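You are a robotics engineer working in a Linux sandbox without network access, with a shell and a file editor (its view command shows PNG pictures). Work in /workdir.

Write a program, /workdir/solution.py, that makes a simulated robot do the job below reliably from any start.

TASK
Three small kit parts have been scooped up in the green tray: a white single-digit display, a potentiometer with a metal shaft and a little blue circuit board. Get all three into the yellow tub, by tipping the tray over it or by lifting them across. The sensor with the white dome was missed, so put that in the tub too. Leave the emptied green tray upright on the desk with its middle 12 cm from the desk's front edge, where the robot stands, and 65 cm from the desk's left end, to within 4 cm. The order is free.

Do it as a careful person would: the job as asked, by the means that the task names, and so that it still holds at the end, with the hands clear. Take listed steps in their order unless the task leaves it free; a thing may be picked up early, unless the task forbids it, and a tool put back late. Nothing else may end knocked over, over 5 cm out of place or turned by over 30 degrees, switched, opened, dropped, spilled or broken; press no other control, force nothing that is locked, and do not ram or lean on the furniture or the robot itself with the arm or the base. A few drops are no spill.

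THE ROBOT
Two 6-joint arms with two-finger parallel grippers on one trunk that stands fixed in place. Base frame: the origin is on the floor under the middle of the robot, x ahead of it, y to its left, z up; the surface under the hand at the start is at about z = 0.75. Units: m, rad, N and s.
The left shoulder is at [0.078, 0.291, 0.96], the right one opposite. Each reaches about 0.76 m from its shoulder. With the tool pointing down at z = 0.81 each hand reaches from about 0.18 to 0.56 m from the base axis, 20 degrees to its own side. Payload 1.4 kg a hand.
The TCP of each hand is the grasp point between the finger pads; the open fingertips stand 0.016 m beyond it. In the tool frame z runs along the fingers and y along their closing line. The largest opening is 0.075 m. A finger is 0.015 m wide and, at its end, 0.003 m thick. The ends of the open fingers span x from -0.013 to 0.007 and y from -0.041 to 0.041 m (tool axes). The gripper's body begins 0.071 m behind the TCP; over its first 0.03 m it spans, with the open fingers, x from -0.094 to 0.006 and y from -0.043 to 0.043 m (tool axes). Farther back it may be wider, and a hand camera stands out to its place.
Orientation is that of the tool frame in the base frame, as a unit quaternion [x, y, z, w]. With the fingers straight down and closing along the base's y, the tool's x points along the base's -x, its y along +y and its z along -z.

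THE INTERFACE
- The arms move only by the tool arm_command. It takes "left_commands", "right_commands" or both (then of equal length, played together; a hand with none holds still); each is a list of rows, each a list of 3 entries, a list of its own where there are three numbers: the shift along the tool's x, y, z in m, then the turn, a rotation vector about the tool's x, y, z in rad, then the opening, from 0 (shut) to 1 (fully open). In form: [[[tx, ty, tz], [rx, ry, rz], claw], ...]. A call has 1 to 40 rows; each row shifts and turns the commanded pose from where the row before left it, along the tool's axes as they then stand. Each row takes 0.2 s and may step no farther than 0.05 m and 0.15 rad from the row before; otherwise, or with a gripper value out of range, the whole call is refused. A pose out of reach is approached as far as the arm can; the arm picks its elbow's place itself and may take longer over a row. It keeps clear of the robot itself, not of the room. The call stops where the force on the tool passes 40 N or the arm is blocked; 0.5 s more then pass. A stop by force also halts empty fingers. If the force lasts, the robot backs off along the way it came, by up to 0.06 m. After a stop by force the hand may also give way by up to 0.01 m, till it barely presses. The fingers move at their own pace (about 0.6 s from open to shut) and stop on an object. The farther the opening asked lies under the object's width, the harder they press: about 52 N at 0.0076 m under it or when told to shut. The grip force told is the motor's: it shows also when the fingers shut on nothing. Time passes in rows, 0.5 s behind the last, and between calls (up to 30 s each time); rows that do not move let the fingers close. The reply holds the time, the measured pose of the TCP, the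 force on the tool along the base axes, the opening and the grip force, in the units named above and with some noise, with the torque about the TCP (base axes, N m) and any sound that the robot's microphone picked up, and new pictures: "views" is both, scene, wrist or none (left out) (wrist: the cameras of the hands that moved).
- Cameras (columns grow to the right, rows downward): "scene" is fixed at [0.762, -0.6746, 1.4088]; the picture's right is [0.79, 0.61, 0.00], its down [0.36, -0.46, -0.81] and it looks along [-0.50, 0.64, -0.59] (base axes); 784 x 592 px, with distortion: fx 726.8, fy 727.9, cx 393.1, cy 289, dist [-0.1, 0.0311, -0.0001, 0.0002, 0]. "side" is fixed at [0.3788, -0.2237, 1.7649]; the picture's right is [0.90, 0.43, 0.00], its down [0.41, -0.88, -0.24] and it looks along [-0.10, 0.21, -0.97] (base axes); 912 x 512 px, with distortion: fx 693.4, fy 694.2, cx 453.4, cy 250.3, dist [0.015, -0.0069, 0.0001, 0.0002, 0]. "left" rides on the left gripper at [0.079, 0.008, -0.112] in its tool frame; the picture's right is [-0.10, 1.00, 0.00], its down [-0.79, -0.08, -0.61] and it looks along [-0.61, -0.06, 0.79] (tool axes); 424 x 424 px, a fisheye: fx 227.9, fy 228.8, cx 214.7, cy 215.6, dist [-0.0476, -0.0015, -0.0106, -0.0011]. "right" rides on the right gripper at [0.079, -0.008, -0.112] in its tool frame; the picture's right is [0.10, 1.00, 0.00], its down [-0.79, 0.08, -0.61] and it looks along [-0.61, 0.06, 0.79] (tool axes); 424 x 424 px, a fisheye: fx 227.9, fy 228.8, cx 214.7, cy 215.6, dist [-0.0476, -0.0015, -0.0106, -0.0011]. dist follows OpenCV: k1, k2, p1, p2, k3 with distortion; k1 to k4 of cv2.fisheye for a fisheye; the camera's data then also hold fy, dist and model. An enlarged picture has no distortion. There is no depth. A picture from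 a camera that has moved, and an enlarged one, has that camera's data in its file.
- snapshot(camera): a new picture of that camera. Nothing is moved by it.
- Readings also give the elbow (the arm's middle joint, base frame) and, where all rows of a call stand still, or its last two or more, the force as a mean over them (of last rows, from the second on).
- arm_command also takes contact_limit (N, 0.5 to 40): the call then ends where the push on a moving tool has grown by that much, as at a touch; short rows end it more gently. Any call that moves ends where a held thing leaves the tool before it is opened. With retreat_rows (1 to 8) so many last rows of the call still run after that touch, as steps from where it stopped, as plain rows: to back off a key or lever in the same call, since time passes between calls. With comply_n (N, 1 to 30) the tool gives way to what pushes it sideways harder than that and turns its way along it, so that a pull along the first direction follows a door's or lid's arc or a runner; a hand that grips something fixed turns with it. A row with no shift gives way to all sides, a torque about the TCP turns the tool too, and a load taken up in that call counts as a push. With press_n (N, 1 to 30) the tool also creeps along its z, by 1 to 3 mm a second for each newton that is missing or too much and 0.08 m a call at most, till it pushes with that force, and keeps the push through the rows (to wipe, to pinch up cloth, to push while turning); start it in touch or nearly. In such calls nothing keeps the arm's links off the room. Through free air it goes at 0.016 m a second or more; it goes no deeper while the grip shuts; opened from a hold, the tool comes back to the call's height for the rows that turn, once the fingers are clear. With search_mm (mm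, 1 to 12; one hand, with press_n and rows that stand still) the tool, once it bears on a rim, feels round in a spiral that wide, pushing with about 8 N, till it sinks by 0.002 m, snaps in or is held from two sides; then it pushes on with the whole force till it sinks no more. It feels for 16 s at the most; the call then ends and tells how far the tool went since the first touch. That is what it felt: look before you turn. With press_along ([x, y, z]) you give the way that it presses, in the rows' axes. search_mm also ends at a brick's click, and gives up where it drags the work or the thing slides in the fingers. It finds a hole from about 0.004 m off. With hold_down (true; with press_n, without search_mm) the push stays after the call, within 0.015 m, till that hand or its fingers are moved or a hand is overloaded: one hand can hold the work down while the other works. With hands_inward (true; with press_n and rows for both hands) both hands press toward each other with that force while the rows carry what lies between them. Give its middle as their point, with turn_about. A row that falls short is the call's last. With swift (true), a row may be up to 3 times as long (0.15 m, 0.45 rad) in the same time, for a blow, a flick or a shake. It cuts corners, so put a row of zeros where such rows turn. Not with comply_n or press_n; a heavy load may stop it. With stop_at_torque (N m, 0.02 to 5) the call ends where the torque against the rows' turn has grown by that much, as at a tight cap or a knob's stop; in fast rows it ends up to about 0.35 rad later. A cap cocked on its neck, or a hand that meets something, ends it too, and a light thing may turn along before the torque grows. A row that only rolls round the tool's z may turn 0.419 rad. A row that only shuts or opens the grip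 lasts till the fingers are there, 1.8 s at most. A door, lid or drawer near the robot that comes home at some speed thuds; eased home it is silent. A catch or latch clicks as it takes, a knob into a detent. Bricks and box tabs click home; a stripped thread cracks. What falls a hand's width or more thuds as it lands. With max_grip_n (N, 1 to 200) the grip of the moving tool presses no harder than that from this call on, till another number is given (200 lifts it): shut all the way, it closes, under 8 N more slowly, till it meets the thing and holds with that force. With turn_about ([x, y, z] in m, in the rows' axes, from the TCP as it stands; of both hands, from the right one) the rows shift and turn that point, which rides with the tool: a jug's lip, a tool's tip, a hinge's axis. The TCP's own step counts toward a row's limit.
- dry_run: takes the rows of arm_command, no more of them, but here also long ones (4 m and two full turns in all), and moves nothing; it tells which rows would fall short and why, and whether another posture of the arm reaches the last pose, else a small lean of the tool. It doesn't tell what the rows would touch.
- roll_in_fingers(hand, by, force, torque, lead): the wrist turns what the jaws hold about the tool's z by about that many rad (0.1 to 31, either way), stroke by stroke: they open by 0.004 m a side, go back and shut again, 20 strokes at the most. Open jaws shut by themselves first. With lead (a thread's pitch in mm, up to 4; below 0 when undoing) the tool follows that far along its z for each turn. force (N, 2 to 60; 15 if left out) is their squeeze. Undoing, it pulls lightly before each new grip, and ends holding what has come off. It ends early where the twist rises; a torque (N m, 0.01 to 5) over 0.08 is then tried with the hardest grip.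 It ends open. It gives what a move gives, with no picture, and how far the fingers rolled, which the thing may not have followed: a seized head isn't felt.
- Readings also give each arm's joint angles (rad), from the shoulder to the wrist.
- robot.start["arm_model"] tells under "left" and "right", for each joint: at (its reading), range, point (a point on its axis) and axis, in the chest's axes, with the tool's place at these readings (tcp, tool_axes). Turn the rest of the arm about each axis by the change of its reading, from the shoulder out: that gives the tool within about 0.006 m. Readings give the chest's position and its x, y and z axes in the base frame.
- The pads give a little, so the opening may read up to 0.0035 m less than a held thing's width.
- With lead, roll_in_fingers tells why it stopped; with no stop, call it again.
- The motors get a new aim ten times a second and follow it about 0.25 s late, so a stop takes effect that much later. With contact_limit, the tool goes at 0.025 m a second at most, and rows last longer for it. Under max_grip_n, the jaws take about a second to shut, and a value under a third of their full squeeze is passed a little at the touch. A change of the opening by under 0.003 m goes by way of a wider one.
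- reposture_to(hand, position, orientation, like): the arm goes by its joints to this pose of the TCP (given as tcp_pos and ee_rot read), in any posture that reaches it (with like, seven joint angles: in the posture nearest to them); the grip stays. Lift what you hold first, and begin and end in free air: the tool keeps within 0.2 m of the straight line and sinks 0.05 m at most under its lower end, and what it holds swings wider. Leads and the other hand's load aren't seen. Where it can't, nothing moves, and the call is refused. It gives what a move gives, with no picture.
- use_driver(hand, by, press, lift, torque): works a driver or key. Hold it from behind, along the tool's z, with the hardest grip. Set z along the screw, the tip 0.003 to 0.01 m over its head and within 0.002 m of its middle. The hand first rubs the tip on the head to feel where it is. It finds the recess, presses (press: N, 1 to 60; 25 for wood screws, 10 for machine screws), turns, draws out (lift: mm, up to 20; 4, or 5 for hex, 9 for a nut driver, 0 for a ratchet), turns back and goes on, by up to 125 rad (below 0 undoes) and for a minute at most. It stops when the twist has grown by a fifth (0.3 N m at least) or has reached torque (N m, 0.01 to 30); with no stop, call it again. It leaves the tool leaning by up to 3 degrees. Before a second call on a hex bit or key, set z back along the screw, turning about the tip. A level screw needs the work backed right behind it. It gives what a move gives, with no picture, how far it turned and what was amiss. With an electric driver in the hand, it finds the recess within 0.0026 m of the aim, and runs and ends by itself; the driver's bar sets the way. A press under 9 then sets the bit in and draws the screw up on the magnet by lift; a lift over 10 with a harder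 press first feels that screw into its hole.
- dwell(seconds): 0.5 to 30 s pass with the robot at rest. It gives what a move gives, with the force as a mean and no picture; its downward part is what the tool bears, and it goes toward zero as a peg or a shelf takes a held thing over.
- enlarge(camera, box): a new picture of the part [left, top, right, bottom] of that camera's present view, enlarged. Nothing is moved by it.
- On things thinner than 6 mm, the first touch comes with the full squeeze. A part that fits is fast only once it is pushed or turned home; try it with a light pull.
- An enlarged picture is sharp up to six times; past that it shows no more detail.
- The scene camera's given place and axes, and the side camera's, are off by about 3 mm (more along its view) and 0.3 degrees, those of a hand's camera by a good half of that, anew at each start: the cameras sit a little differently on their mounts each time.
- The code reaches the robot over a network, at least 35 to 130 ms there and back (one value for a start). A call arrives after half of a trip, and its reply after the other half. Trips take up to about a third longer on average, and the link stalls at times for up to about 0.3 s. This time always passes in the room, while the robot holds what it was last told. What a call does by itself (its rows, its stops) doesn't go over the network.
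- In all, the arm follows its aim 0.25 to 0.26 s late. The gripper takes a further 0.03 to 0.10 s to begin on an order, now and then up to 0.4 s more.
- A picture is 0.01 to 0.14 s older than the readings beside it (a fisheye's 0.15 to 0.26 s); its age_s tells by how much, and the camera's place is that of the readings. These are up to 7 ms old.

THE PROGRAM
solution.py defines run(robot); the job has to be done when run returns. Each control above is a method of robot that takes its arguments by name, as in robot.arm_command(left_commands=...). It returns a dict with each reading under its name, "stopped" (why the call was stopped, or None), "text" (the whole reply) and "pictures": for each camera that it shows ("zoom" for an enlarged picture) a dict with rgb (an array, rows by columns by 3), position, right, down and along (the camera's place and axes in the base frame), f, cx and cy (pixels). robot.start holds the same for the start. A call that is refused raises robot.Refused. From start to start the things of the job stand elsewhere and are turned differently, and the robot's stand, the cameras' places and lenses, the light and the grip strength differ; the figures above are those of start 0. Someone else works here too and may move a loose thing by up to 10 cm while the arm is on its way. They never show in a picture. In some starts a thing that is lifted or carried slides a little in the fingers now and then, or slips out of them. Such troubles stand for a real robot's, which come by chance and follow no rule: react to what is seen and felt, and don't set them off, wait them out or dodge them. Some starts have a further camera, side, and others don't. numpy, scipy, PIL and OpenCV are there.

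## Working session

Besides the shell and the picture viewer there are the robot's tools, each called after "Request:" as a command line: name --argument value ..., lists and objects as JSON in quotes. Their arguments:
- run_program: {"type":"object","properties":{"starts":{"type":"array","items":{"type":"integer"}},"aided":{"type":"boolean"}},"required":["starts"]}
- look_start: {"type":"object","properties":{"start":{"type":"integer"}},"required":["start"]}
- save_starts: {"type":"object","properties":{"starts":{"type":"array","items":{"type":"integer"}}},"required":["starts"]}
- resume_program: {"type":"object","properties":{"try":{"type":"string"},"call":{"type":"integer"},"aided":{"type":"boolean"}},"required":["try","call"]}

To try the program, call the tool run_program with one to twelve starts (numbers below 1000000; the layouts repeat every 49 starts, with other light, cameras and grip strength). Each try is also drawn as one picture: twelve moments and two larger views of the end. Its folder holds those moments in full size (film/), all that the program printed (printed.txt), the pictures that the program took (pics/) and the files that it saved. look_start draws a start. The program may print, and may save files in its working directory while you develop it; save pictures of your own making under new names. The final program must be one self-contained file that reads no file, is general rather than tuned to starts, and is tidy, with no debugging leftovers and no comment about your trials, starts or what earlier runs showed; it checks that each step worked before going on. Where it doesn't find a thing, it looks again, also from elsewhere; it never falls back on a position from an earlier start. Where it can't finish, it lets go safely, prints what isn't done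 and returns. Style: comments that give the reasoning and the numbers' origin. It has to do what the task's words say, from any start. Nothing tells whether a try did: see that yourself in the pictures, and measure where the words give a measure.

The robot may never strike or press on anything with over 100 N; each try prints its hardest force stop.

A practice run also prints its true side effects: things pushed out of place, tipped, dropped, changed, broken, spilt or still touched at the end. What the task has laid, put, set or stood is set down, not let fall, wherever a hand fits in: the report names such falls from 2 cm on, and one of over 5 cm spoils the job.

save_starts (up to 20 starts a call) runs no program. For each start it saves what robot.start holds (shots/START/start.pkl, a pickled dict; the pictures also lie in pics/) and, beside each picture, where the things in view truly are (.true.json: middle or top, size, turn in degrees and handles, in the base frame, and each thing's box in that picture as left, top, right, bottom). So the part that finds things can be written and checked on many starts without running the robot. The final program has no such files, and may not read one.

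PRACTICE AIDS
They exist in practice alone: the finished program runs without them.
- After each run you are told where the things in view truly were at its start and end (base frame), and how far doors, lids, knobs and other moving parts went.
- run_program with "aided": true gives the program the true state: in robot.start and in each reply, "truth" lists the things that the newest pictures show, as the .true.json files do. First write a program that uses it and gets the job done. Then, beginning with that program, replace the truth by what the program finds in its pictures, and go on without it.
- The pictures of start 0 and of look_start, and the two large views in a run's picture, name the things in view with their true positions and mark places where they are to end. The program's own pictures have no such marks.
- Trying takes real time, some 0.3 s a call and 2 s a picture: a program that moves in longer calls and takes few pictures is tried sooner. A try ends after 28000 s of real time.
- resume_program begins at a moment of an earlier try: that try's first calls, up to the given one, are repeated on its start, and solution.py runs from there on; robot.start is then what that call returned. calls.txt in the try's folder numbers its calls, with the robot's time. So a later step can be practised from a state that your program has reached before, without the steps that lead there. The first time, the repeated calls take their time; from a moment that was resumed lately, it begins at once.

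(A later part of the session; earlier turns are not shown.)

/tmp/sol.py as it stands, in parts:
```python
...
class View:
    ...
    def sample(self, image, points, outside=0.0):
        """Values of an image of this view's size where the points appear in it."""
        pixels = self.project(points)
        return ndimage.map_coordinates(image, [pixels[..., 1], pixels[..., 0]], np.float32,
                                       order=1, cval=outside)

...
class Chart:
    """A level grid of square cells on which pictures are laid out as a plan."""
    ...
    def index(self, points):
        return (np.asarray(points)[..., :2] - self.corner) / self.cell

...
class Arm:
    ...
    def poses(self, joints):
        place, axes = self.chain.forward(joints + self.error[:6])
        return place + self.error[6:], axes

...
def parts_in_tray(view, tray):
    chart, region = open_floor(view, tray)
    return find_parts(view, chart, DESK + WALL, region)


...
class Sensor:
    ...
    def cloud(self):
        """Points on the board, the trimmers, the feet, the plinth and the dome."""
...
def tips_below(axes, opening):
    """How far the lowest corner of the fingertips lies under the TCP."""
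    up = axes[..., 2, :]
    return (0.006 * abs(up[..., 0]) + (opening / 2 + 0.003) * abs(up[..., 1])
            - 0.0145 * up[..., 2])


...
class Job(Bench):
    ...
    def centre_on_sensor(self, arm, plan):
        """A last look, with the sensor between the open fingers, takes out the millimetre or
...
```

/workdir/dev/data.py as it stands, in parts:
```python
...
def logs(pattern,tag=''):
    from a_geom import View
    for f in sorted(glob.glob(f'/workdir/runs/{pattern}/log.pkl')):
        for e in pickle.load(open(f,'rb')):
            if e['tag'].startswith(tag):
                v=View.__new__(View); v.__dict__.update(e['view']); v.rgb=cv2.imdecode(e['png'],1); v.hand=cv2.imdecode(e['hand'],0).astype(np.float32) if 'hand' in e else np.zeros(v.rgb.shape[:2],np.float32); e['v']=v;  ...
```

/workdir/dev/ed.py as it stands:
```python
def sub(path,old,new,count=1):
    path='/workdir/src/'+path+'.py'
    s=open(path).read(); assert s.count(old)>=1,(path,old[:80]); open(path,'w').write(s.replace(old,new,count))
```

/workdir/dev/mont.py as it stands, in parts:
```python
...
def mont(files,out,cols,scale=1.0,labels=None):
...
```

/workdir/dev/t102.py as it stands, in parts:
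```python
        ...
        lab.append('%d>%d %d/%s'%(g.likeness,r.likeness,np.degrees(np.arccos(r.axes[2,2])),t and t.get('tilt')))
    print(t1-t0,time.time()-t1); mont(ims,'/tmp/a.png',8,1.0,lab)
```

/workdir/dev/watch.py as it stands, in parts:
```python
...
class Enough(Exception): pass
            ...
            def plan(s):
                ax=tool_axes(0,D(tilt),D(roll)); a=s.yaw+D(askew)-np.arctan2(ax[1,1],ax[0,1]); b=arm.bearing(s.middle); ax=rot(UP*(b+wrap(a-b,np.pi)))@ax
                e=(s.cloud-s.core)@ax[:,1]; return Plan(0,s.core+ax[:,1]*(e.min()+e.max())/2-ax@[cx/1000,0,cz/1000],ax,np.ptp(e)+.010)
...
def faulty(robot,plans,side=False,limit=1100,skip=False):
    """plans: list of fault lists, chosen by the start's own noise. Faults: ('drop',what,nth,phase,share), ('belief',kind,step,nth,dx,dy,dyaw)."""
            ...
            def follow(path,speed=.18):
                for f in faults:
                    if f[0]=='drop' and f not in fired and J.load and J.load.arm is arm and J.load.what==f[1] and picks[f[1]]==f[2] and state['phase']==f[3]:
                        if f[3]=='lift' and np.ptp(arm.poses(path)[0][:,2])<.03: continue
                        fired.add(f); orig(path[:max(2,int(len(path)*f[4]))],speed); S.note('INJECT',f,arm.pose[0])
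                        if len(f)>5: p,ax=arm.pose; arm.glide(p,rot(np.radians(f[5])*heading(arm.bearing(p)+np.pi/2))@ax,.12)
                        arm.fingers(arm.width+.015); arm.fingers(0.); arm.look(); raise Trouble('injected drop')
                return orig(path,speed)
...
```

Request:
run_program --starts '[47,3036,8,25]' --aided true

```text
start 47: the program ran to its end; ended at 246 s after 169 calls; force stops 0; side effects: none; picture: runs/059_start47/film.png
truly, at the start (base frame, m): motion sensor middle [0.719, -0.057, 0.764], turned -34.0 degrees; spent cell tub top [0.384, -0.038, 0.752], turned 51.0 degrees; motor driver board middle [0.537, 0.15, 0.76], turned -90.0 degrees; single-digit display middle [0.475, 0.147, 0.759], turned -90.0 degrees; potentiometer middle [0.506, 0.155, 0.762], turned -90.0 degrees; parts tray middle [0.492, 0.16, 0.763], turned 0.0 degrees; desk middle [0.75, -0.15, 0.375], turned -90.0 degrees; spent cell tub middle [0.384, -0.038, 0.775], turned 51.0 degrees; potentiometer shaft middle [0.518, 0.15, 0.762], turned to 0.0 degrees (shut 0.0, open 300.0); remote right key middle [0.615, -0.32, 0.759], slid to -0.0 (shut 0.0, open 0.0); remote three key middle [0.611, -0.302, 0.759], slid to -0.0 (shut 0.0, open 0.0); remote six key middle [0.609, -0.292, 0.759], slid to -0.0 (shut 0.0, open 0.0); remote nine key middle [0.606, -0.282, 0.759], slid to -0.0 (shut 0.0, open 0.0); remote hash key middle [0.604, -0.273, 0.759], slid to -0.0 (shut 0.0, open 0.0); remote ok key middle [0.626, -0.318, 0.759], slid to -0.0 (shut 0.0, open 0.0); remote down key middle [0.624, -0.309, 0.759], slid to -0.0 (shut 0.0, open 0.0)
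truly, at the end (base frame, m): motion sensor middle [0.711, -0.057, 0.764], turned -35.0 degrees; spent cell tub top [0.384, -0.038, 0.752], turned 51.0 degrees; motor driver board middle [0.537, 0.15, 0.76], turned -90.0 degrees; single-digit display middle [0.475, 0.147, 0.759], turned -90.0 degrees; potentiometer middle [0.506, 0.155, 0.762], turned -90.0 degrees; parts tray middle [0.492, 0.16, 0.763], turned 0.0 degrees; desk middle [0.75, -0.15, 0.375], turned -90.0 degrees; contact spring middle [0.757, -0.076, 0.761], slid to -0.0 (shut 0.0, open 0.008); jumper wire middle [0.729, 0.007, 0.756], turned 1.0 degrees; ultrasonic sensor middle [0.646, -0.109, 0.759], turned -103.0 degrees; contact spring middle [0.771, -0.103, 0.761], slid to -0.0 (shut 0.0, open 0.008); sealed controller board pack middle [0.631, -0.059, 0.76], turned 0.0 degrees; black battery lead middle [0.737, -0.13, 0.755]; contact spring middle [0.785, -0.044, 0.761], slid to -0.0 (shut 0.0, open 0.008); red battery lead middle [0.74, -0.132, 0.755]; rainbow ribbon cable middle [0.669, 0.034, 0.765], turned 2.0 degrees
truly, parts that move: potentiometer shaft turns from 0 (shut) to 300 (open) degrees: 0 at the start, 0 to 0 on the way, 0 at the end; remote right key slides from 0 (shut) to 0 (open) mm: -0 at the start, -0 to -0 on the way, -0 at the end; remote three key slides from 0 (shut) to 0 (open) mm: -0 at the start, -0 to -0 on the way, -0 at the end; remote six key slides from 0 (shut) to 0 (open) mm: -0 at the start, -0 to -0 on the way, -0 at the end; remote nine key slides from 0 (shut) to 0 (open) mm: -0 at the start, -0 to -0 on the way, -0 at the end; remote hash key slides from 0 (shut) to 0 (open) mm: -0 at the start, -0 to -0 on the way, -0 at the end; remote ok key slides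 from 0 (shut) to 0 (open) mm: -0 at the start, -0 to -0 on the way, -0 at the end; remote down key slides from 0 (shut) to 0 (open) mm: -0 at the start, -0 to -0 on the way, -0 at the end
v 0.0015  21.5 y  21 t 57 r -25 h2.9 sunk1.3 F 0.7 rose-0.7 [3.6 9. ] t1 w25.7 > [3.2 9.9] t1 w25.7 back [-2.  1.] -34.0 0
v 0.0015  20.3 y  21 t 57 r -24 h2.7 sunk1.3 F 1.3 rose0.2 [2.2 9.8] t4 w25.5 > [1.3 9.7] t9 w24.7 back [-5.  1.] -34.0 0
v None  17.8 y  22 t 56 r -23 h1.3 sunk0.0 F 0.4 rose-1.4 [1.  6.6] t5 w25.5 > [0.2 6.8] t5 w25.5 back [-8.  2.] -34.0 0
v None  16.4 y  22 t 55 r -21 h3.3 sunk0.0 F 0.0 rose-2.4 [3.3 7.4] t0 w25.5 > [3.1 7. ] t0 w25.5 back [-8.  0.] -35.0 0

start 3036: the program ran to its end; ended at 247 s after 166 calls; force stops 0; side effects: none; picture: runs/059_start3036/film.png
truly, at the start (base frame, m): motion sensor middle [0.719, -0.057, 0.764], turned -34.0 degrees; spent cell tub top [0.384, -0.038, 0.752], turned 51.0 degrees; motor driver board middle [0.537, 0.15, 0.76], turned -90.0 degrees; single-digit display middle [0.475, 0.147, 0.759], turned -90.0 degrees; potentiometer middle [0.506, 0.155, 0.762], turned -90.0 degrees; parts tray middle [0.492, 0.16, 0.763], turned 0.0 degrees; desk middle [0.75, -0.15, 0.375], turned -90.0 degrees; spent cell tub middle [0.384, -0.038, 0.775], turned 51.0 degrees; left kit box clip middle [0.657, 0.311, 0.766], turned to 80.0 degrees (shut 0.0, open 80.0); fan rig switch middle [0.599, -0.62, 0.779], slid to 0.0 (shut 0.0, open 0.008); sleeved remote control middle [0.62, -0.294, 0.756], turned -168.0 degrees; kit box lid middle [0.692, 0.214, 0.772], turned to 186.0 degrees (shut 0.0, open 186.0); fresh alkaline cell middle [0.657, -0.44, 0.761], turned -90.0 degrees; jumper wire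 middle [0.634, 0.021, 0.755], turned 0.0 degrees; jumper wire middle [0.638, 0.024, 0.755], turned 0.0 degrees; fresh alkaline cell middle [0.674, -0.44, 0.761], turned -90.0 degrees
truly, at the end (base frame, m): motion sensor middle [0.715, -0.06, 0.764], turned -32.0 degrees; spent cell tub top [0.384, -0.038, 0.752], turned 51.0 degrees; motor driver board middle [0.537, 0.15, 0.76], turned -90.0 degrees; single-digit display middle [0.475, 0.147, 0.759], turned -90.0 degrees; potentiometer middle [0.506, 0.155, 0.762], turned -90.0 degrees; parts tray middle [0.492, 0.16, 0.763], turned 0.0 degrees; desk middle [0.75, -0.15, 0.375], turned -90.0 degrees; contact spring middle [0.757, -0.076, 0.761], slid to -0.0 (shut 0.0, open 0.008); jumper wire middle [0.727, 0.005, 0.756], turned 0.0 degrees; contact spring middle [0.771, -0.103, 0.761], slid to -0.0 (shut 0.0, open 0.008); contact spring middle [0.785, -0.044, 0.761], slid to -0.0 (shut 0.0, open 0.008); black battery lead middle [0.737, -0.13, 0.755]; sealed controller board pack middle [0.633, -0.059, 0.76], turned 0.0 degrees; ultrasonic sensor middle [0.646, -0.109, 0.759], turned -103.0 degrees; red battery lead middle [0.74, -0.132, 0.755]; battery holder middle [0.785, -0.087, 0.76], turned 28.0 degrees
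truly, parts that move: left kit box clip turns from 0 (shut) to 80 (open) degrees: 80 at the start, 80 to 80 on the way, 80 at the end; fan rig switch slides from 0 (shut) to 8 (open) mm: 0 at the start, 0 to 0 on the way, 0 at the end; kit box lid turns from 0 (shut) to 186 (open) degrees: 186 at the start, 186 to 186 on the way, 186 at the end; contact spring slides from 0 (shut) to 8 (open) mm: -0 at the start, -0 to -0 on the way, -0 at the end
v 0.0015  21.8 y  22 t 57 r -24 h2.9 sunk1.8 F 2.6 rose-0.2 [ 2.6 14. ] t1 w25.7 > [ 2.9 13.5] t1 w25.7 back [-1.  0.] -34.0 0
v 0.0015  21.3 y  22 t 57 r -23 h6.0 sunk4.0 F -0.5 rose-1.8 [-2.3 14.8] t7 w25.5 > [-3.1 14.6] t7 w25.5 back [-6.  0.] -35.0 0
v None  17.9 y  24 t 56 r -24 h1.3 sunk0.0 F 1.0 rose-0.8 [ 3.1 11.6] t1 w26.0 > [ 3.8 12.1] t9 w24.4 back [-4. -1.] -33.0 0
v None  17.4 y  23 t 56 r -24 h2.5 sunk0.0 F 2.1 rose2.8 [ 5.5 14.9] t7 w24.2 > [ 4.8 14.3] t8 w24.2 back [-4. -3.] -32.0 0

start 8: the program ran to its end; ended at 242 s after 156 calls; force stops 0; side effects: none; picture: runs/059_start8/film.png
truly, at the start (base frame, m): motion sensor middle [0.719, -0.007, 0.764], turned -34.0 degrees; spent cell tub top [0.374, 0.068, 0.752], turned 136.0 degrees; motor driver board middle [0.537, 0.2, 0.76], turned -90.0 degrees; single-digit display middle [0.475, 0.197, 0.759], turned -90.0 degrees; potentiometer middle [0.506, 0.205, 0.762], turned -90.0 degrees; parts tray middle [0.493, 0.21, 0.763], turned 0.0 degrees; desk middle [0.75, -0.1, 0.375], turned -90.0 degrees; spent cell tub middle [0.374, 0.068, 0.775], turned 136.0 degrees; potentiometer shaft middle [0.518, 0.2, 0.762], turned to 0.0 degrees (shut 0.0, open 300.0); fan rig switch middle [0.599, -0.57, 0.779], slid to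 0.0 (shut 0.0, open 0.008); fresh alkaline cell middle [0.657, -0.39, 0.761], turned -90.0 degrees; sleeved remote control middle [0.62, -0.244, 0.756], turned -168.0 degrees; jumper wire middle [0.634, 0.071, 0.755], turned 0.0 degrees; jumper wire middle [0.638, 0.074, 0.755], turned 0.0 degrees; fresh alkaline cell middle [0.674, -0.39, 0.761], turned -90.0 degrees; fan rig shaft middle [0.638, -0.624, 0.821], turned to 0.0 degrees (shut 0.0, open 360.0)
truly, at the end (base frame, m): motion sensor middle [0.719, -0.013, 0.764], turned -34.0 degrees; spent cell tub top [0.374, 0.068, 0.752], turned 136.0 degrees; motor driver board middle [0.537, 0.2, 0.76], turned -90.0 degrees; single-digit display middle [0.475, 0.197, 0.759], turned -90.0 degrees; potentiometer middle [0.506, 0.205, 0.762], turned -90.0 degrees; parts tray middle [0.493, 0.21, 0.763], turned 0.0 degrees; desk middle [0.75, -0.1, 0.375], turned -90.0 degrees; contact spring middle [0.757, -0.026, 0.761], slid to -0.0 (shut 0.0, open 0.008); contact spring middle [0.771, -0.053, 0.761], slid to -0.0 (shut 0.0, open 0.008); black battery lead middle [0.737, -0.08, 0.755]; jumper wire middle [0.725, 0.054, 0.756], turned 0.0 degrees; red battery lead middle [0.74, -0.082, 0.755]; contact spring middle [0.785, 0.006, 0.761], slid to -0.0 (shut 0.0, open 0.008); ultrasonic sensor middle [0.646, -0.059, 0.759], turned -103.0 degrees; battery holder middle [0.785, -0.037, 0.76], turned 28.0 degrees; sealed controller board pack middle [0.633, -0.01, 0.76], turned 0.0 degrees
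truly, parts that move: potentiometer shaft turns from 0 (shut) to 300 (open) degrees: 0 at the start, 0 to 0 on the way, 0 at the end; fan rig switch slides from 0 (shut) to 8 (open) mm: 0 at the start, 0 to 0 on the way, 0 at the end; fan rig shaft turns from 0 (shut) to 360 (open) degrees: 0 at the start, 0 to 0 on the way, 0 at the end; speed knob turns from 0 (shut) to 270 (open) degrees: 0 at the start, 0 to 0 on the way, 0 at the end; contact spring slides from 0 (shut) to 8 (open) mm: -0 at the start, -0 to -0 on the way, -0 at the end
v 0.0015  25.9 y  16 t 58 r -29 h2.0 sunk0.8 F 4.5 rose1.8 [ 5.5 12.8] t4 w24.4 > [ 5.4 12.3] t5 w24.0 back [ 0. -4.] -35.0 0
v 0.0015  24.8 y  16 t 58 r -27 h2.5 sunk0.9 F 2.1 rose-0.6 [ 4.5 10. ] t0 w26.0 > [ 4.2 10.1] t0 w26.0 back [-2. -5.] -35.0 0
v None  23.5 y  19 t 58 r -27 h1.7 sunk0.0 F 0.7 rose0.1 [ 6.1 10. ] t3 w25.2 > [ 4.1 10.5] t3 w25.2 back [ 1. -5.] -34.0 0
v None  24.9 y  16 t 58 r -28 h2.8 sunk0.0 F -1.4 rose-1.2 [6.  9.2] t1 w25.6 > [5.1 9.2] t1 w25.6 back [ 0. -6.] -34.0 0

start 25: the program ran to its end; ended at 237 s after 162 calls; force stops 0; side effects: none; picture: runs/059_start25/film.png
truly, at the start (base frame, m): motion sensor middle [0.719, -0.007, 0.764], turned -34.0 degrees; spent cell tub top [0.453, -0.044, 0.752], turned -51.0 degrees; motor driver board middle [0.537, 0.2, 0.76], turned -90.0 degrees; single-digit display middle [0.475, 0.197, 0.759], turned -90.0 degrees; potentiometer middle [0.506, 0.205, 0.762], turned -90.0 degrees; parts tray middle [0.493, 0.21, 0.763], turned 0.0 degrees; desk middle [0.75, -0.1, 0.375], turned -90.0 degrees; potentiometer shaft middle [0.518, 0.2, 0.762], turned to 0.0 degrees (shut 0.0, open 300.0); spent cell tub middle [0.453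, -0.044, 0.775], turned -51.0 degrees; fan rig switch middle [0.599, -0.57, 0.779], slid to 0.0 (shut 0.0, open 0.008); fresh alkaline cell middle [0.657, -0.39, 0.761], turned -90.0 degrees; sleeved remote control middle [0.62, -0.244, 0.756], turned -168.0 degrees; left kit box clip middle [0.657, 0.361, 0.766], turned to 80.0 degrees (shut 0.0, open 80.0); jumper wire middle [0.634, 0.071, 0.755], turned 0.0 degrees; jumper wire middle [0.638, 0.074, 0.755], turned 0.0 degrees; fresh alkaline cell middle [0.674, -0.39, 0.761], turned -90.0 degrees
truly, at the end (base frame, m): motion sensor middle [0.715, -0.008, 0.764], turned -34.0 degrees; spent cell tub top [0.453, -0.044, 0.752], turned -51.0 degrees; motor driver board middle [0.537, 0.2, 0.76], turned -90.0 degrees; single-digit display middle [0.475, 0.197, 0.759], turned -90.0 degrees; potentiometer middle [0.506, 0.205, 0.762], turned -90.0 degrees; parts tray middle [0.493, 0.21, 0.763], turned 0.0 degrees; desk middle [0.75, -0.1, 0.375], turned -90.0 degrees; contact spring middle [0.757, -0.026, 0.761], slid to -0.0 (shut 0.0, open 0.008); jumper wire middle [0.725, 0.053, 0.756], turned -1.0 degrees; contact spring middle [0.771, -0.053, 0.761], slid to -0.0 (shut 0.0, open 0.008); ultrasonic sensor middle [0.646, -0.059, 0.759], turned -103.0 degrees; black battery lead middle [0.737, -0.08, 0.755]; contact spring middle [0.785, 0.006, 0.761], slid to -0.0 (shut 0.0, open 0.008); red battery lead middle [0.74, -0.082, 0.755]; sealed controller board pack middle [0.63, -0.009, 0.76], turned -2.0 degrees; battery holder middle [0.785, -0.037, 0.76], turned 28.0 degrees
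truly, parts that move: potentiometer shaft turns from 0 (shut) to 300 (open) degrees: 0 at the start, 0 to 0 on the way, 0 at the end; fan rig switch slides from 0 (shut) to 8 (open) mm: 0 at the start, 0 to 0 on the way, 0 at the end; left kit box clip turns from 0 (shut) to 80 (open) degrees: 80 at the start, 80 to 80 on the way, 80 at the end; speed knob turns from 0 (shut) to 270 (open) degrees: 0 at the start, 0 to 0 on the way, 0 at the end; contact spring slides from 0 (shut) to 8 (open) mm: -0 at the start, -0 to -0 on the way, -0 at the end
v 0.0015  19.0 y  18 t 56 r -24 h3.0 sunk1.2 F 0.4 rose-1.4 [ 3.  11.9] t0 w26.0 > [ 2.  10.9] t1 w26.0 back [ 0. -1.] -34.0 0
v 0.0015  19.3 y  19 t 56 r -24 h3.7 sunk1.6 F -1.0 rose-1.0 [ 2.3 12.5] t0 w26.0 > [ 1.7 11.9] t0 w26.0 back [-6.  0.] -33.0 0
v None  16.5 y  20 t 55 r -21 h1.5 sunk0.0 F 1.0 rose5.4 [ 7.  13.6] t3 w23.1 > [ 7.  12.8] t3 w23.1 back [-5.  0.] -34.0 0
v None  17.3 y  19 t 56 r -22 h2.9 sunk0.0 F 0.5 rose-2.0 [1.6 8.5] t13 w24.7 > [0.8 7.5] t13 w24.7 back [-4. -1.] -34.0 0
```

```bash
cd /workdir/dev; cat > /tmp/e2.py <<'EOF'
import sys; sys.path.insert(0,'/workdir/dev')
from ed import sub
sub('b_arm','''    def _missing(self, place, axes):''','''    def nod(self, depth):
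        """Lower the fingertips by turning the wrist alone, which costs no reach."""
        turn = 0.001 * np.eye(6)[3]
        sinking = self.poses(self.joints)[0][2] - self.poses(self.joints + turn)[0][2]
        self.follow(np.array([self.joints, self.joints + turn * depth / sinking]), 0.03)

    def _missing(self, place, axes):''')
sub('f_job','''            self.centre_on_sensor(arm, plan)
''','''            self.centre_on_sensor(arm, plan)
        if sloping:
            # The pads get farthest past the dome if the lower tip stays on the mat while they
            # shut, which lifts it by 2 mm. The soft arm makes under 5 N of 3 mm.
            place, axes = arm.pose
            arm.nod(place[2] - tips_below(axes, plan.opening) - self.sensor.floor + 0.003)
''')
EOF
python /tmp/e2.py; cat > /workdir/solution.py <<'EOF'
import sys; sys.path.insert(0,'/workdir/dev'); import watch
B='belief'
P={35:[(B,'tray','shift_tray',1,.06,-.07,.5),(B,'tub','deliver',1,.05,.08,.5),(B,'sensor','take_sensor',1,-.06,-.07,.6)],
36:[(B,'tray','take_from_tray',2,.03,-.08,-.4),(B,'tub','deliver',3,.04,-.02,.3),(B,'sensor','take_sensor',1,.02,-.015,.4)],
46:[(B,'tub','count',1,.07,-.06,.4),(B,'tub','deliver',4,.015,.01,.1),(B,'tray','take_from_tray',3,.015,.012,.2),(B,'sensor','take_sensor',1,-.008,.01,.2)]}
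def run(robot): watch.faulty(robot,P,limit=900)
EOF
```

```text
(no output)
```

Request:
run_program --starts '[35,36,46]' --aided true

```text
start 35: the program ran to its end; ended at 357 s after 224 calls; force stops 0; side effects: none; picture: runs/060_start35/film.png
truly, at the start (base frame, m): motion sensor middle [0.619, -0.057, 0.764], turned -34.0 degrees; spent cell tub top [0.362, -0.083, 0.752], turned -128.0 degrees; motor driver board middle [0.437, 0.15, 0.76], turned -90.0 degrees; single-digit display middle [0.375, 0.147, 0.759], turned -90.0 degrees; potentiometer middle [0.406, 0.155, 0.762], turned -90.0 degrees; parts tray middle [0.392, 0.16, 0.763], turned 0.0 degrees; desk middle [0.65, -0.15, 0.375], turned -90.0 degrees; potentiometer shaft middle [0.418, 0.15, 0.762], turned to 0.0 degrees (shut 0.0, open 300.0); remote three key middle [0.511, -0.302, 0.759], slid to -0.0 (shut 0.0, open 0.0); remote six key middle [0.509, -0.292, 0.759], slid to -0.0 (shut 0.0, open 0.0); remote nine key middle [0.506, -0.282, 0.759], slid to -0.0 (shut 0.0, open 0.0); remote down key middle [0.524, -0.309, 0.759], slid to -0.0 (shut 0.0, open 0.0); remote hash key middle [0.504, -0.273, 0.759], slid to -0.0 (shut 0.0, open 0.0); remote five key middle [0.519, -0.29, 0.759], slid to -0.0 (shut 0.0, open 0.0); sleeved remote control middle [0.52, -0.294, 0.756], turned -168.0 degrees; remote eight key middle [0.517, -0.28, 0.759], slid to -0.0 (shut 0.0, open 0.0)
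truly, at the end (base frame, m): motion sensor middle [0.353, -0.09, 0.77], turned -39.0 degrees; spent cell tub top [0.362, -0.083, 0.752], turned -128.0 degrees; motor driver board middle [0.345, -0.081, 0.758], turned -128.0 degrees; single-digit display middle [0.378, -0.097, 0.758], turned -126.0 degrees; potentiometer middle [0.375, -0.067, 0.76], turned -131.0 degrees; parts tray middle [0.296, 0.15, 0.762], turned 1.0 degrees; desk middle [0.65, -0.15, 0.375], turned -90.0 degrees; fan rig switch middle [0.499, -0.62, 0.779], slid to 0.0 (shut 0.0, open 0.008); fresh alkaline cell middle [0.557, -0.44, 0.761], turned -90.0 degrees; speed knob middle [0.495, -0.706, 0.782], turned to 0.0 degrees (shut 0.0, open 270.0); fan rig shaft middle [0.538, -0.674, 0.821], turned to 0.0 degrees (shut 0.0, open 360.0); remote three key middle [0.511, -0.302, 0.759], slid to -0.0 (shut 0.0, open 0.0); fan rig middle [0.52, -0.66, 0.783], turned -90.0 degrees; remote six key middle [0.509, -0.292, 0.759], slid to -0.0 (shut 0.0, open 0.0); remote down key middle [0.524, -0.309, 0.759], slid to -0.0 (shut 0.0, open 0.0); remote nine key middle [0.506, -0.282, 0.759], slid to -0.0 (shut 0.0, open 0.0)
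truly, parts that move: potentiometer shaft turns from 0 (shut) to 300 (open) degrees: 0 at the start, 0 to 0 on the way, 0 at the end; remote three key slides from 0 (shut) to 0 (open) mm: -0 at the start, -0 to -0 on the way, -0 at the end; remote six key slides from 0 (shut) to 0 (open) mm: -0 at the start, -0 to -0 on the way, -0 at the end; remote nine key slides from 0 (shut) to 0 (open) mm: -0 at the start, -0 to -0 on the way, -0 at the end; remote down key slides from 0 (shut) to 0 (open) mm: -0 at the start, -0 to -0 on the way, -0 at the end; remote hash key slides from 0 (shut) to 0 (open) mm: -0 at the start, -0 to -0 on the way, -0 at the end; remote five key slides from 0 (shut) to 0 (open) mm: -0 at the start, -0 to -0 on the way, -0 at the end; remote eight key slides from 0 (shut) to 0 (open) mm: -0 at the start, -0 to -0 on the way, -0 at the end
[('belief', 'tray', 'shift_tray', 1, 0.06, -0.07, 0.5), ('belief', 'tub', 'deliver', 1, 0.05, 0.08, 0.5), ('belief', 'sensor', 'take_sensor', 1, -0.06, -0.07, 0.6)]
Trouble in take_sensor: the sensor is not where it seemed to be
Done 355

start 36: the program ran to its end; ended at 355 s after 206 calls; force stops 0; side effects: none; picture: runs/060_start36/film.png
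truly, at the start (base frame, m): motion sensor middle [0.433, -0.514, 0.764], turned -79.0 degrees; spent cell tub top [0.225, -0.198, 0.752], turned -13.0 degrees; motor driver board middle [0.45, -0.238, 0.76], turned -135.0 degrees; single-digit display middle [0.404, -0.197, 0.759], turned -135.0 degrees; potentiometer middle [0.432, -0.213, 0.762], turned -135.0 degrees; parts tray middle [0.426, -0.2, 0.763], turned -45.0 degrees; desk middle [0.389, -0.601, 0.375], turned -135.0 degrees; sleeved remote control middle [0.195, -0.611, 0.756], turned 147.0 degrees; sealed character display pack middle [0.258, -0.49, 0.761], turned -45.0 degrees; zip bag with a servo middle [0.286, -0.595, 0.76], turned -45.0 degrees; zip bag with a motor middle [0.245, -0.651, 0.76], turned -45.0 degrees; sealed diode pack middle [0.321, -0.532, 0.758], turned -45.0 degrees; spent cell tub middle [0.225, -0.198, 0.775], turned -13.0 degrees; propeller middle [0.34, -0.563, 0.757], turned -45.0 degrees; ultrasonic sensor middle [0.345, -0.498, 0.759], turned -150.0 degrees; fresh alkaline cell middle [0.118, -0.741, 0.761], turned -135.0 degrees
truly, at the end (base frame, m): motion sensor middle [0.221, -0.216, 0.764], turned 69.0 degrees; spent cell tub top [0.225, -0.198, 0.752], turned -13.0 degrees; motor driver board middle [0.25, -0.211, 0.766], turned 93.0 degrees; single-digit display middle [0.202, -0.193, 0.758], turned -83.0 degrees; potentiometer middle [0.236, -0.191, 0.76], turned -179.0 degrees; parts tray middle [0.337, -0.14, 0.762], turned -45.0 degrees; desk middle [0.389, -0.601, 0.375], turned -135.0 degrees; sealed character display pack middle [0.258, -0.49, 0.761], turned -45.0 degrees; sealed diode pack middle [0.321, -0.532, 0.758], turned -45.0 degrees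; zip bag with a servo middle [0.286, -0.595, 0.76], turned -45.0 degrees; ultrasonic sensor middle [0.345, -0.498, 0.759], turned -150.0 degrees; sleeved remote control middle [0.195, -0.611, 0.756], turned 147.0 degrees; propeller middle [0.34, -0.563, 0.757], turned -45.0 degrees; sealed controller board pack middle [0.372, -0.456, 0.76], turned -45.0 degrees; zip bag with a motor middle [0.245, -0.651, 0.76], turned -45.0 degrees; black battery lead middle [0.394, -0.578, 0.755]
truly, parts that move: potentiometer shaft turns from 0 (shut) to 300 (open) degrees: 0 at the start, 0 to 0 on the way, 0 at the end; remote star key slides from 0 (shut) to 0 (open) mm: -0 at the start, -0 to -0 on the way, -0 at the end; remote seven key slides from 0 (shut) to 0 (open) mm: -0 at the start, -0 to -0 on the way, -0 at the end; remote four key slides from 0 (shut) to 0 (open) mm: -0 at the start, -0 to -0 on the way, -0 at the end; remote one key slides from 0 (shut) to 0 (open) mm: -0 at the start, -0 to -0 on the way, -0 at the end; kit box lid turns from 0 (shut) to 186 (open) degrees: 186 at the start, 186 to 186 on the way, 186 at the end; left kit box clip turns from 0 (shut) to 80 (open) degrees: 80 at the start, 80 to 80 on the way, 80 at the end; contact spring slides from 0 (shut) to 8 (open) mm: -0 at the start, -0 to -0 on the way, -0 at the end
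[('belief', 'tray', 'take_from_tray', 2, 0.03, -0.08, -0.4), ('belief', 'tub', 'deliver', 3, 0.04, -0.02, 0.3), ('belief', 'sensor', 'take_sensor', 1, 0.02, -0.015, 0.4)]
Done 353

start 46: the program ran to its end; ended at 389 s after 242 calls; force stops 0; side effects: none; picture: runs/060_start46/film.png
truly, at the start (base frame, m): motion sensor middle [0.645, -0.231, 0.764], turned -79.0 degrees; spent cell tub top [0.404, 0.017, 0.752], turned 126.0 degrees; motor driver board middle [0.662, 0.045, 0.76], turned -135.0 degrees; single-digit display middle [0.617, 0.086, 0.759], turned -135.0 degrees; potentiometer middle [0.644, 0.07, 0.762], turned -135.0 degrees; parts tray middle [0.638, 0.083, 0.763], turned -45.0 degrees; desk middle [0.601, -0.318, 0.375], turned -135.0 degrees; spent cell tub middle [0.404, 0.017, 0.775], turned 126.0 degrees; fresh alkaline cell middle [0.331, -0.458, 0.761], turned -135.0 degrees; fresh alkaline cell middle [0.343, -0.47, 0.761], turned -135.0 degrees; fresh alkaline cell middle [0.355, -0.482, 0.761], turned -135.0 degrees; fan rig shaft middle [0.151, -0.61, 0.821], turned to 0.0 degrees (shut 0.0, open 360.0); fan rig switch middle [0.162, -0.544, 0.779], slid to 0.0 (shut 0.0, open 0.008); fresh alkaline cell middle [0.367, -0.494, 0.761], turned -135.0 degrees; tray of fresh cells middle [0.361, -0.488, 0.76], turned -135.0 degrees; fresh alkaline cell middle [0.379, -0.506, 0.761], turned -135.0 degrees
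truly, at the end (base frame, m): motion sensor middle [0.423, 0.025, 0.767], turned -53.0 degrees; spent cell tub top [0.404, 0.017, 0.752], turned 126.0 degrees; motor driver board middle [0.417, 0.008, 0.758], turned -150.0 degrees; single-digit display middle [0.396, 0.031, 0.758], turned -131.0 degrees; potentiometer middle [0.387, 0.002, 0.764], turned -67.0 degrees; parts tray middle [0.552, 0.156, 0.762], turned -44.0 degrees; desk middle [0.601, -0.318, 0.375], turned -135.0 degrees; fan rig shaft middle [0.151, -0.61, 0.821], turned to 0.0 degrees (shut 0.0, open 360.0); fan rig switch middle [0.162, -0.544, 0.779], slid to 0.0 (shut 0.0, open 0.008); fresh alkaline cell middle [0.331, -0.458, 0.761], turned -135.0 degrees; fresh alkaline cell middle [0.343, -0.47, 0.761], turned -135.0 degrees; fan rig middle [0.148, -0.587, 0.783], turned -135.0 degrees; fresh alkaline cell middle [0.355, -0.482, 0.761], turned -135.0 degrees; fresh alkaline cell middle [0.367, -0.494, 0.761], turned -135.0 degrees; tray of fresh cells middle [0.361, -0.488, 0.76], turned -135.0 degrees; speed knob middle [0.098, -0.602, 0.782], turned to 0.0 degrees (shut 0.0, open 270.0)
truly, parts that move: fan rig shaft turns from 0 (shut) to 360 (open) degrees: 0 at the start, 0 to 0 on the way, 0 at the end; fan rig switch slides from 0 (shut) to 8 (open) mm: 0 at the start, 0 to 0 on the way, 0 at the end; speed knob turns from 0 (shut) to 270 (open) degrees: 0 at the start, 0 to 0 on the way, 0 at the end; potentiometer shaft turns from 0 (shut) to 300 (open) degrees: 0 at the start, 0 to 0 on the way, 0 at the end; contact spring slides from 0 (shut) to 8 (open) mm: -0 at the start, -0 to -0 on the way, -0 at the end
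[('belief', 'tub', 'count', 1, 0.07, -0.06, 0.4), ('belief', 'tub', 'deliver', 4, 0.015, 0.01, 0.1), ('belief', 'tray', 'take_from_tray', 3, 0.015, 0.012, 0.2), ('belief', 'sensor', 'take_sensor', 1, -0.008, 0.01, 0.2)]
Trouble in take_from_tray: the fingers caught nothing
Done 387
```

```bash
cd /workdir; cat solution.py; ls runs | tail -5; for s in 35 36 46; do echo == $s; grep -A9 INJECT runs/060_start$s/notes.txt | grep -v "eye\|share\|fingers" | cut -c1-150; done; grep -B12 -A6 "caught nothing" runs/060_start46/notes.txt | cut -c1-170
```

```text
import sys; sys.path.insert(0,'/workdir/dev'); import watch
B='belief'
P={35:[(B,'tray','shift_tray',1,.06,-.07,.5),(B,'tub','deliver',1,.05,.08,.5),(B,'sensor','take_sensor',1,-.06,-.07,.6)],
36:[(B,'tray','take_from_tray',2,.03,-.08,-.4),(B,'tub','deliver',3,.04,-.02,.3),(B,'sensor','take_sensor',1,.02,-.015,.4)],
46:[(B,'tub','count',1,.07,-.06,.4),(B,'tub','deliver',4,.015,.01,.1),(B,'tray','take_from_tray',3,.015,.012,.2),(B,'sensor','take_sensor',1,-.008,.01,.2)]}
def run(robot): watch.faulty(robot,P,limit=900)
059_start47
059_start8
060_start35
060_start36
060_start46
== 35
 49.8 #43 INJECT ('belief', 'tray', 'shift_tray', 1, 0.06, -0.07, 0.5)
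 49.8 #43 == shift_tray
 57.9 #46 inspect left green tray [-1.   0.3] -0.3 [-0.3  0.1 -0.   0.1 -2.1 -3. ] [ 1.  3. -1.]
 57.9 #46   parts [611, 208, 194]
 62.6 #49 glance green tray (array([1. , 0.8]), np.float64(0.0)) [-1.   0.3] -0.3
 65.7 #51 approach left 0.9   0.7 y  29 t  6 r   0 o 20.0 err [-0.6 -0.3  0.7] bend 1.50
--
107.5 #74 INJECT ('belief', 'tub', 'deliver', 1, 0.05, 0.08, 0.5)
107.5 #74 == deliver
111.3 #75    MOVED single-digit display [0.276 0.133 0.826] -> [0.392 0.002 0.836] -100.0 2
112.3 #77 glance yellow tub None [48.  80.7] 28.4
115.4 #78    MOVED single-digit display [0.392 0.002 0.836] -> [ 0.427 -0.02   0.889] -131.0 11
116.4 #80 inspect left yellow tub [-1.9 -0.2] -0.6 [-0.3  1.  -0.1 -1.  -2.  -3. ] [-2.  5.  6.]
119.9 #81    MOVED single-digit display [ 0.427 -0.021  0.889] -> [ 0.37  -0.09   0.836] -129.0 24
--
228.0 #150 INJECT ('belief', 'sensor', 'take_sensor', 1, -0.06, -0.07, 0.6)
233.0 #154 survey [-1.7  0.2] -0.4 [-1.6  0.6] -0.2
233.0 #155   fit_sensor [ 0.617  -0.059   0.7621] 0.86
233.0 #155 == take_sensor
233.0 #158 survey [-1.6  0. ] -0.4 [-1.7  0.7] -0.2
253.7 #164 inspect right yellow tub [-2.   0.9] -0.3 [-0.1  0.1  0.1  0.7 -0.1 -1.4] [ 2. -1. -0.]
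259.6 #169 inspect right green tray [-1.9  1.6] -0.3 [-0.3  0.7 -0.1  0.8  0.2 -1.9] [1. 0. 2.]
267.8 #175 survey [-1.7  0.2] -0.4 [-1.8  0.9] -0.2
== 36
158.1 #101 INJECT ('belief', 'tray', 'take_from_tray', 2, 0.03, -0.08, -0.4)
158.1 #101 == take_from_tray
162.6 #104 inspect right green tray [ 0.6 -3.4] 0.1 [ 0.3  0.3  0.1 -0.4  0.8 -4.2] [ 2. -1.  2.]
162.6 #104   parts [554, 263]
173.3 #107 glance green tray (array([-0.1, -0.5]), np.float64(-0.1)) [ 0.6 -3.4] 0.1
176.5 #109 approach right 1.0   4.1 y  76 t  0 r -37 o 37.6 err [-1.  -0.1  0.3] bend 1.93
178.8 #110    MOVED parts tray [ 0.336 -0.133  0.762] -> [ 0.334 -0.136  0.762] -45.0 0
182.2 #112 == deliver
--
229.2 #139 INJECT ('belief', 'tub', 'deliver', 3, 0.04, -0.02, 0.3)
229.2 #139 == deliver
234.2 #140    MOVED potentiometer [ 0.338 -0.148  0.829] -> [ 0.264 -0.223  0.849] -91.0 15
235.3 #142 glance yellow tub (array([-39.5,  19.2]), np.float64(-17.0)) [ 40.3 -22. ] 17.9
239.5 #143    MOVED potentiometer [ 0.264 -0.223  0.849] -> [ 0.261 -0.172  0.881] -151.0 0
240.5 #145 inspect right yellow tub [ 0.8 -1.9] 0.8 [ 0.3  0.2  0.2 -0.4  0.9 -4.3] [2. 0. 2.]
246.0 #146    MOVED potentiometer [ 0.261 -0.172  0.881] -> [ 0.236 -0.194  0.85 ] 163.0 11
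247.1 #148 glance yellow tub (array([0.4, 0.4]), np.float64(0.2)) [ 0.8 -1.9] 0.8
--
264.3 #158 INJECT ('belief', 'sensor', 'take_sensor', 1, 0.02, -0.015, 0.4)
269.4 #162 survey [ 1.4 -3. ] 0.4 [ 0.5 -3.4] 0.7
269.4 #163   fit_sensor [ 0.161  -0.8     0.7621] 0.38
269.4 #164   fit_sensor [ 0.122  -0.761   0.7621] 0.34
269.4 #165   fit_sensor [ 0.398  -0.605   0.7621] 0.48
269.4 #166   fit_sensor [ 0.623  -0.659   0.7621] 0.24
269.4 #167   fit_sensor [ 0.362  -0.617   0.7621] 0.31
292.0 #172   fit_sensor [ 0.437  -0.521   0.7621] 0.87
292.0 #172 == take_sensor
300.9 #175   fit_sensor [ 0.4566 -0.5361  0.7621] 0.7
== 46
127.2 #84 INJECT ('belief', 'tub', 'count', 1, 0.07, -0.06, 0.4)
130.8 #87 SEARCH yellow tub
135.7 #92 inspect left yellow tub [-3.4 -1.7] 0.1 [ 0.1 -0.6  0.1 -0.5  0.4  0.5] [-11.  -4.  -6.]
135.7 #92 count {'part': 1} 220
135.7 #92 == take_from_tray
140.1 #95 inspect left green tray [-5.6 -2.7] -0.3 [ 0.1 -0.7  0.2 -0.6  0.4  0.4] [-10.  -3.  -6.]
140.1 #95   parts [414, 390]
147.2 #98 glance green tray (array([ 0.4, -1.4]), np.float64(-0.3)) [-5.6 -2.7] -0.3
153.2 #103 approach left 1.3   4.9 y -26 t 39 r   0 o 35.1 err [-0.3 -0.3  1.2] bend 1.21
--
165.9 #110 INJECT ('belief', 'tray', 'take_from_tray', 3, 0.015, 0.012, 0.2)
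165.9 #110 == take_from_tray
174.4 #113 inspect left green tray [-6.  -2.2] -0.1 [ 0.1 -0.6  0.1 -0.7  0.3  0.4] [-11.  -3.  -6.]
174.4 #113   parts [423, 350]
181.3 #116 glance green tray (array([1.6, 0.8]), np.float64(0.4)) [-6.  -2.2] -0.1
187.3 #121 approach left 1.1   5.7 y -15 t 39 r   0 o 39.2 err [ 0.8  0.  -0.7] bend 1.36
189.8 #122    MOVED motor driver board [0.581 0.121 0.758] -> [0.586 0.124 0.758] -143.0 0
189.8 #122    MOVED potentiometer [0.561 0.142 0.76 ] -> [0.564 0.147 0.76 ] -139.0 21
--
264.6 #168 INJECT ('belief', 'sensor', 'take_sensor', 1, -0.008, 0.01, 0.2)
270.3 #172 survey [-6.1 -2.7] 0.2 [-5.5 -3. ] 0.4
270.3 #173   fit_sensor [ 0.371  -0.53    0.7621] 0.37
270.3 #174   fit_sensor [ 0.341  -0.497   0.7621] 0.39
270.3 #175   fit_sensor [ 0.317  -0.476   0.7621] 0.37
270.3 #176   fit_sensor [ 0.566  -0.338   0.7621] 0.33
270.3 #177   fit_sensor [ 0.638  -0.236   0.7621] 0.47
270.3 #180 survey [-6.1 -2.7] 0.2 [-5.4 -3. ] 0.4
--
351.9 #218 INJECT ('belief', 'tub', 'deliver', 4, 0.015, 0.01, 0.1)
351.9 #218 == deliver
356.7 #219    MOVED motion sensor [ 0.64  -0.231  0.837] -> [0.428 0.029 0.848] -48.0 27
357.7 #221 glance yellow tub (array([-17.7,  -7.4]), np.float64(-5.5)) [9.5 7. ] 6.1
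360.1 #222    MOVED motion sensor [0.428 0.029 0.848] -> [0.422 0.032 0.888] -47.0 29
361.1 #224 inspect right yellow tub [-8.  -0.4] 0.8 [ 0.1 -0.6  0.5 -0.8 -0.2 -0.3] [-10.  -0.  -3.]
364.4 #225    MOVED motion sensor [0.422 0.033 0.888] -> [0.415 0.027 0.85 ] -53.0 24
365.4 #227 glance yellow tub (array([ 0.8, -0. ]), np.float64(-0.3)) [-8.  -0.4] 0.8
367.0 #228    MOVED motion sensor [0.415 0.027 0.85 ] -> [0.419 0.024 0.831] -55.0 24
124.8 #83   fingers 0.0222 0.0224
127.2 #84 INJECT ('belief', 'tub', 'count', 1, 0.07, -0.06, 0.4)
130.8 #87 SEARCH yellow tub
135.7 #92 inspect left yellow tub [-3.4 -1.7] 0.1 [ 0.1 -0.6  0.1 -0.5  0.4  0.5] [-11.  -4.  -6.]
135.7 #92 count {'part': 1} 220
135.7 #92 == take_from_tray
140.1 #95 inspect left green tray [-5.6 -2.7] -0.3 [ 0.1 -0.7  0.2 -0.6  0.4  0.4] [-10.  -3.  -6.]
140.1 #95   parts [414, 390]
147.2 #98   level share 0.4
147.2 #98 glance green tray (array([ 0.4, -1.4]), np.float64(-0.3)) [-5.6 -2.7] -0.3
153.2 #103 approach left 1.3   4.9 y -26 t 39 r   0 o 35.1 err [-0.3 -0.3  1.2] bend 1.21
156.5 #104   fingers 0.0 0.0
156.5 #104 TROUBLE pick the fingers caught nothing
156.5 #104 == recover
158.7 #105   fingers 0.02 0.02
165.9 #110 survey [-6.7 -2.5] 0.4 [-5.5 -3. ] 0.4
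165.9 #110 INJECT ('belief', 'tray', 'take_from_tray', 3, 0.015, 0.012, 0.2)
165.9 #110 == take_from_tray
174.4 #113 inspect left green tray [-6.  -2.2] -0.1 [ 0.1 -0.6  0.1 -0.7  0.3  0.4] [-11.  -3.  -6.]
```

```bash
cd /workdir/dev; python - <<'EOF'
from data import *
import sys; sys.path.insert(0,'../src')
from f_job import *
ims=[];lab=[]
for e in logs('060_start46'):
    if e['tag']=='inspect green tray' and e['n']<150:
        v=e['v']; b=Bin(TRAY,*e['bin']); ch=Chart(b.middle,.075,.0004); P=ch.at(DESK+.008)
        A=np.ascontiguousarray(np.uint8(np.stack([v.sample(np.float32(v.rgb[...,j]),P) for j in(2,1,0)],-1)))
        for p,col in zip(parts_in_tray(v,b),[(0,0,255),(0,255,255),(255,0,255),(255,255,255)]):
            for q in p.cloud[:len(p.cloud)//3]: cv2.circle(A,tuple(np.int32(ch.index(q))[::-1].tolist()),1,col,-1)
            cv2.circle(A,tuple(np.int32(ch.index(p.core))[::-1].tolist()),4,col,-1)
        ims.append(A); lab.append('#%d'%e['n'])
mont(ims[-8:],'/tmp/a.png',4,1.0,lab[-8:])
EOF
grep -n "MOVED\|parts \[" ../runs/060_start46/notes.txt | head -24 | cut -c1-130
```

```text
22: 61.7 #46   parts [547, 336, 337]
27: 72.6 #53    MOVED motor driver board [0.663 0.045 0.76 ] -> [0.66  0.046 0.761] -135.0 1
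28: 72.6 #53    MOVED single-digit display [0.617 0.086 0.759] -> [0.614 0.087 0.76 ] -135.0 1
29: 72.6 #53    MOVED potentiometer [0.645 0.07  0.762] -> [0.642 0.071 0.762] -135.0 1
30: 72.6 #53    MOVED parts tray [0.639 0.084 0.763] -> [0.636 0.084 0.764] -45.0 1
31: 75.4 #54    MOVED motor driver board [0.66  0.046 0.761] -> [0.576 0.122 0.766] -134.0 1
32: 75.4 #54    MOVED single-digit display [0.614 0.087 0.76 ] -> [0.53  0.163 0.765] -135.0 1
33: 75.4 #54    MOVED potentiometer [0.642 0.071 0.762] -> [0.558 0.146 0.767] -135.0 1
34: 75.4 #54    MOVED parts tray [0.636 0.084 0.764] -> [0.552 0.16  0.769] -44.0 1
35: 76.4 #55    MOVED motor driver board [0.576 0.122 0.766] -> [0.579 0.121 0.765] -135.0 2
36: 76.4 #55    MOVED single-digit display [0.53  0.163 0.765] -> [0.533 0.162 0.763] -135.0 2
37: 76.4 #55    MOVED potentiometer [0.558 0.146 0.767] -> [0.561 0.146 0.766] -135.0 2
38: 76.4 #55    MOVED parts tray [0.552 0.16  0.769] -> [0.555 0.16  0.767] -45.0 2
41: 83.7 #60   parts [405, 386, 303]
44: 91.2 #63   parts [397, 359, 300]
47:108.2 #72    MOVED potentiometer [0.562 0.145 0.76 ] -> [0.561 0.142 0.76 ] -136.0 21
48:108.2 #72    MOVED parts tray [0.555 0.159 0.762] -> [0.553 0.156 0.762] -44.0 0
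51:115.1 #75    MOVED single-digit display [0.532 0.164 0.827] -> [0.396 0.031 0.834] -129.0 1
62:140.1 #95   parts [414, 390]
74:174.4 #113   parts [423, 350]
78:189.8 #122    MOVED motor driver board [0.581 0.121 0.758] -> [0.586 0.124 0.758] -143.0 0
79:189.8 #122    MOVED potentiometer [0.561 0.142 0.76 ] -> [0.564 0.147 0.76 ] -139.0 21
81:191.2 #123    MOVED potentiometer [0.564 0.147 0.76 ] -> [0.559 0.148 0.778] -139.0 21
83:199.8 #125    MOVED potentiometer [0.559 0.149 0.83 ] -> [0.392 0.005 0.845] -70.0 46
```

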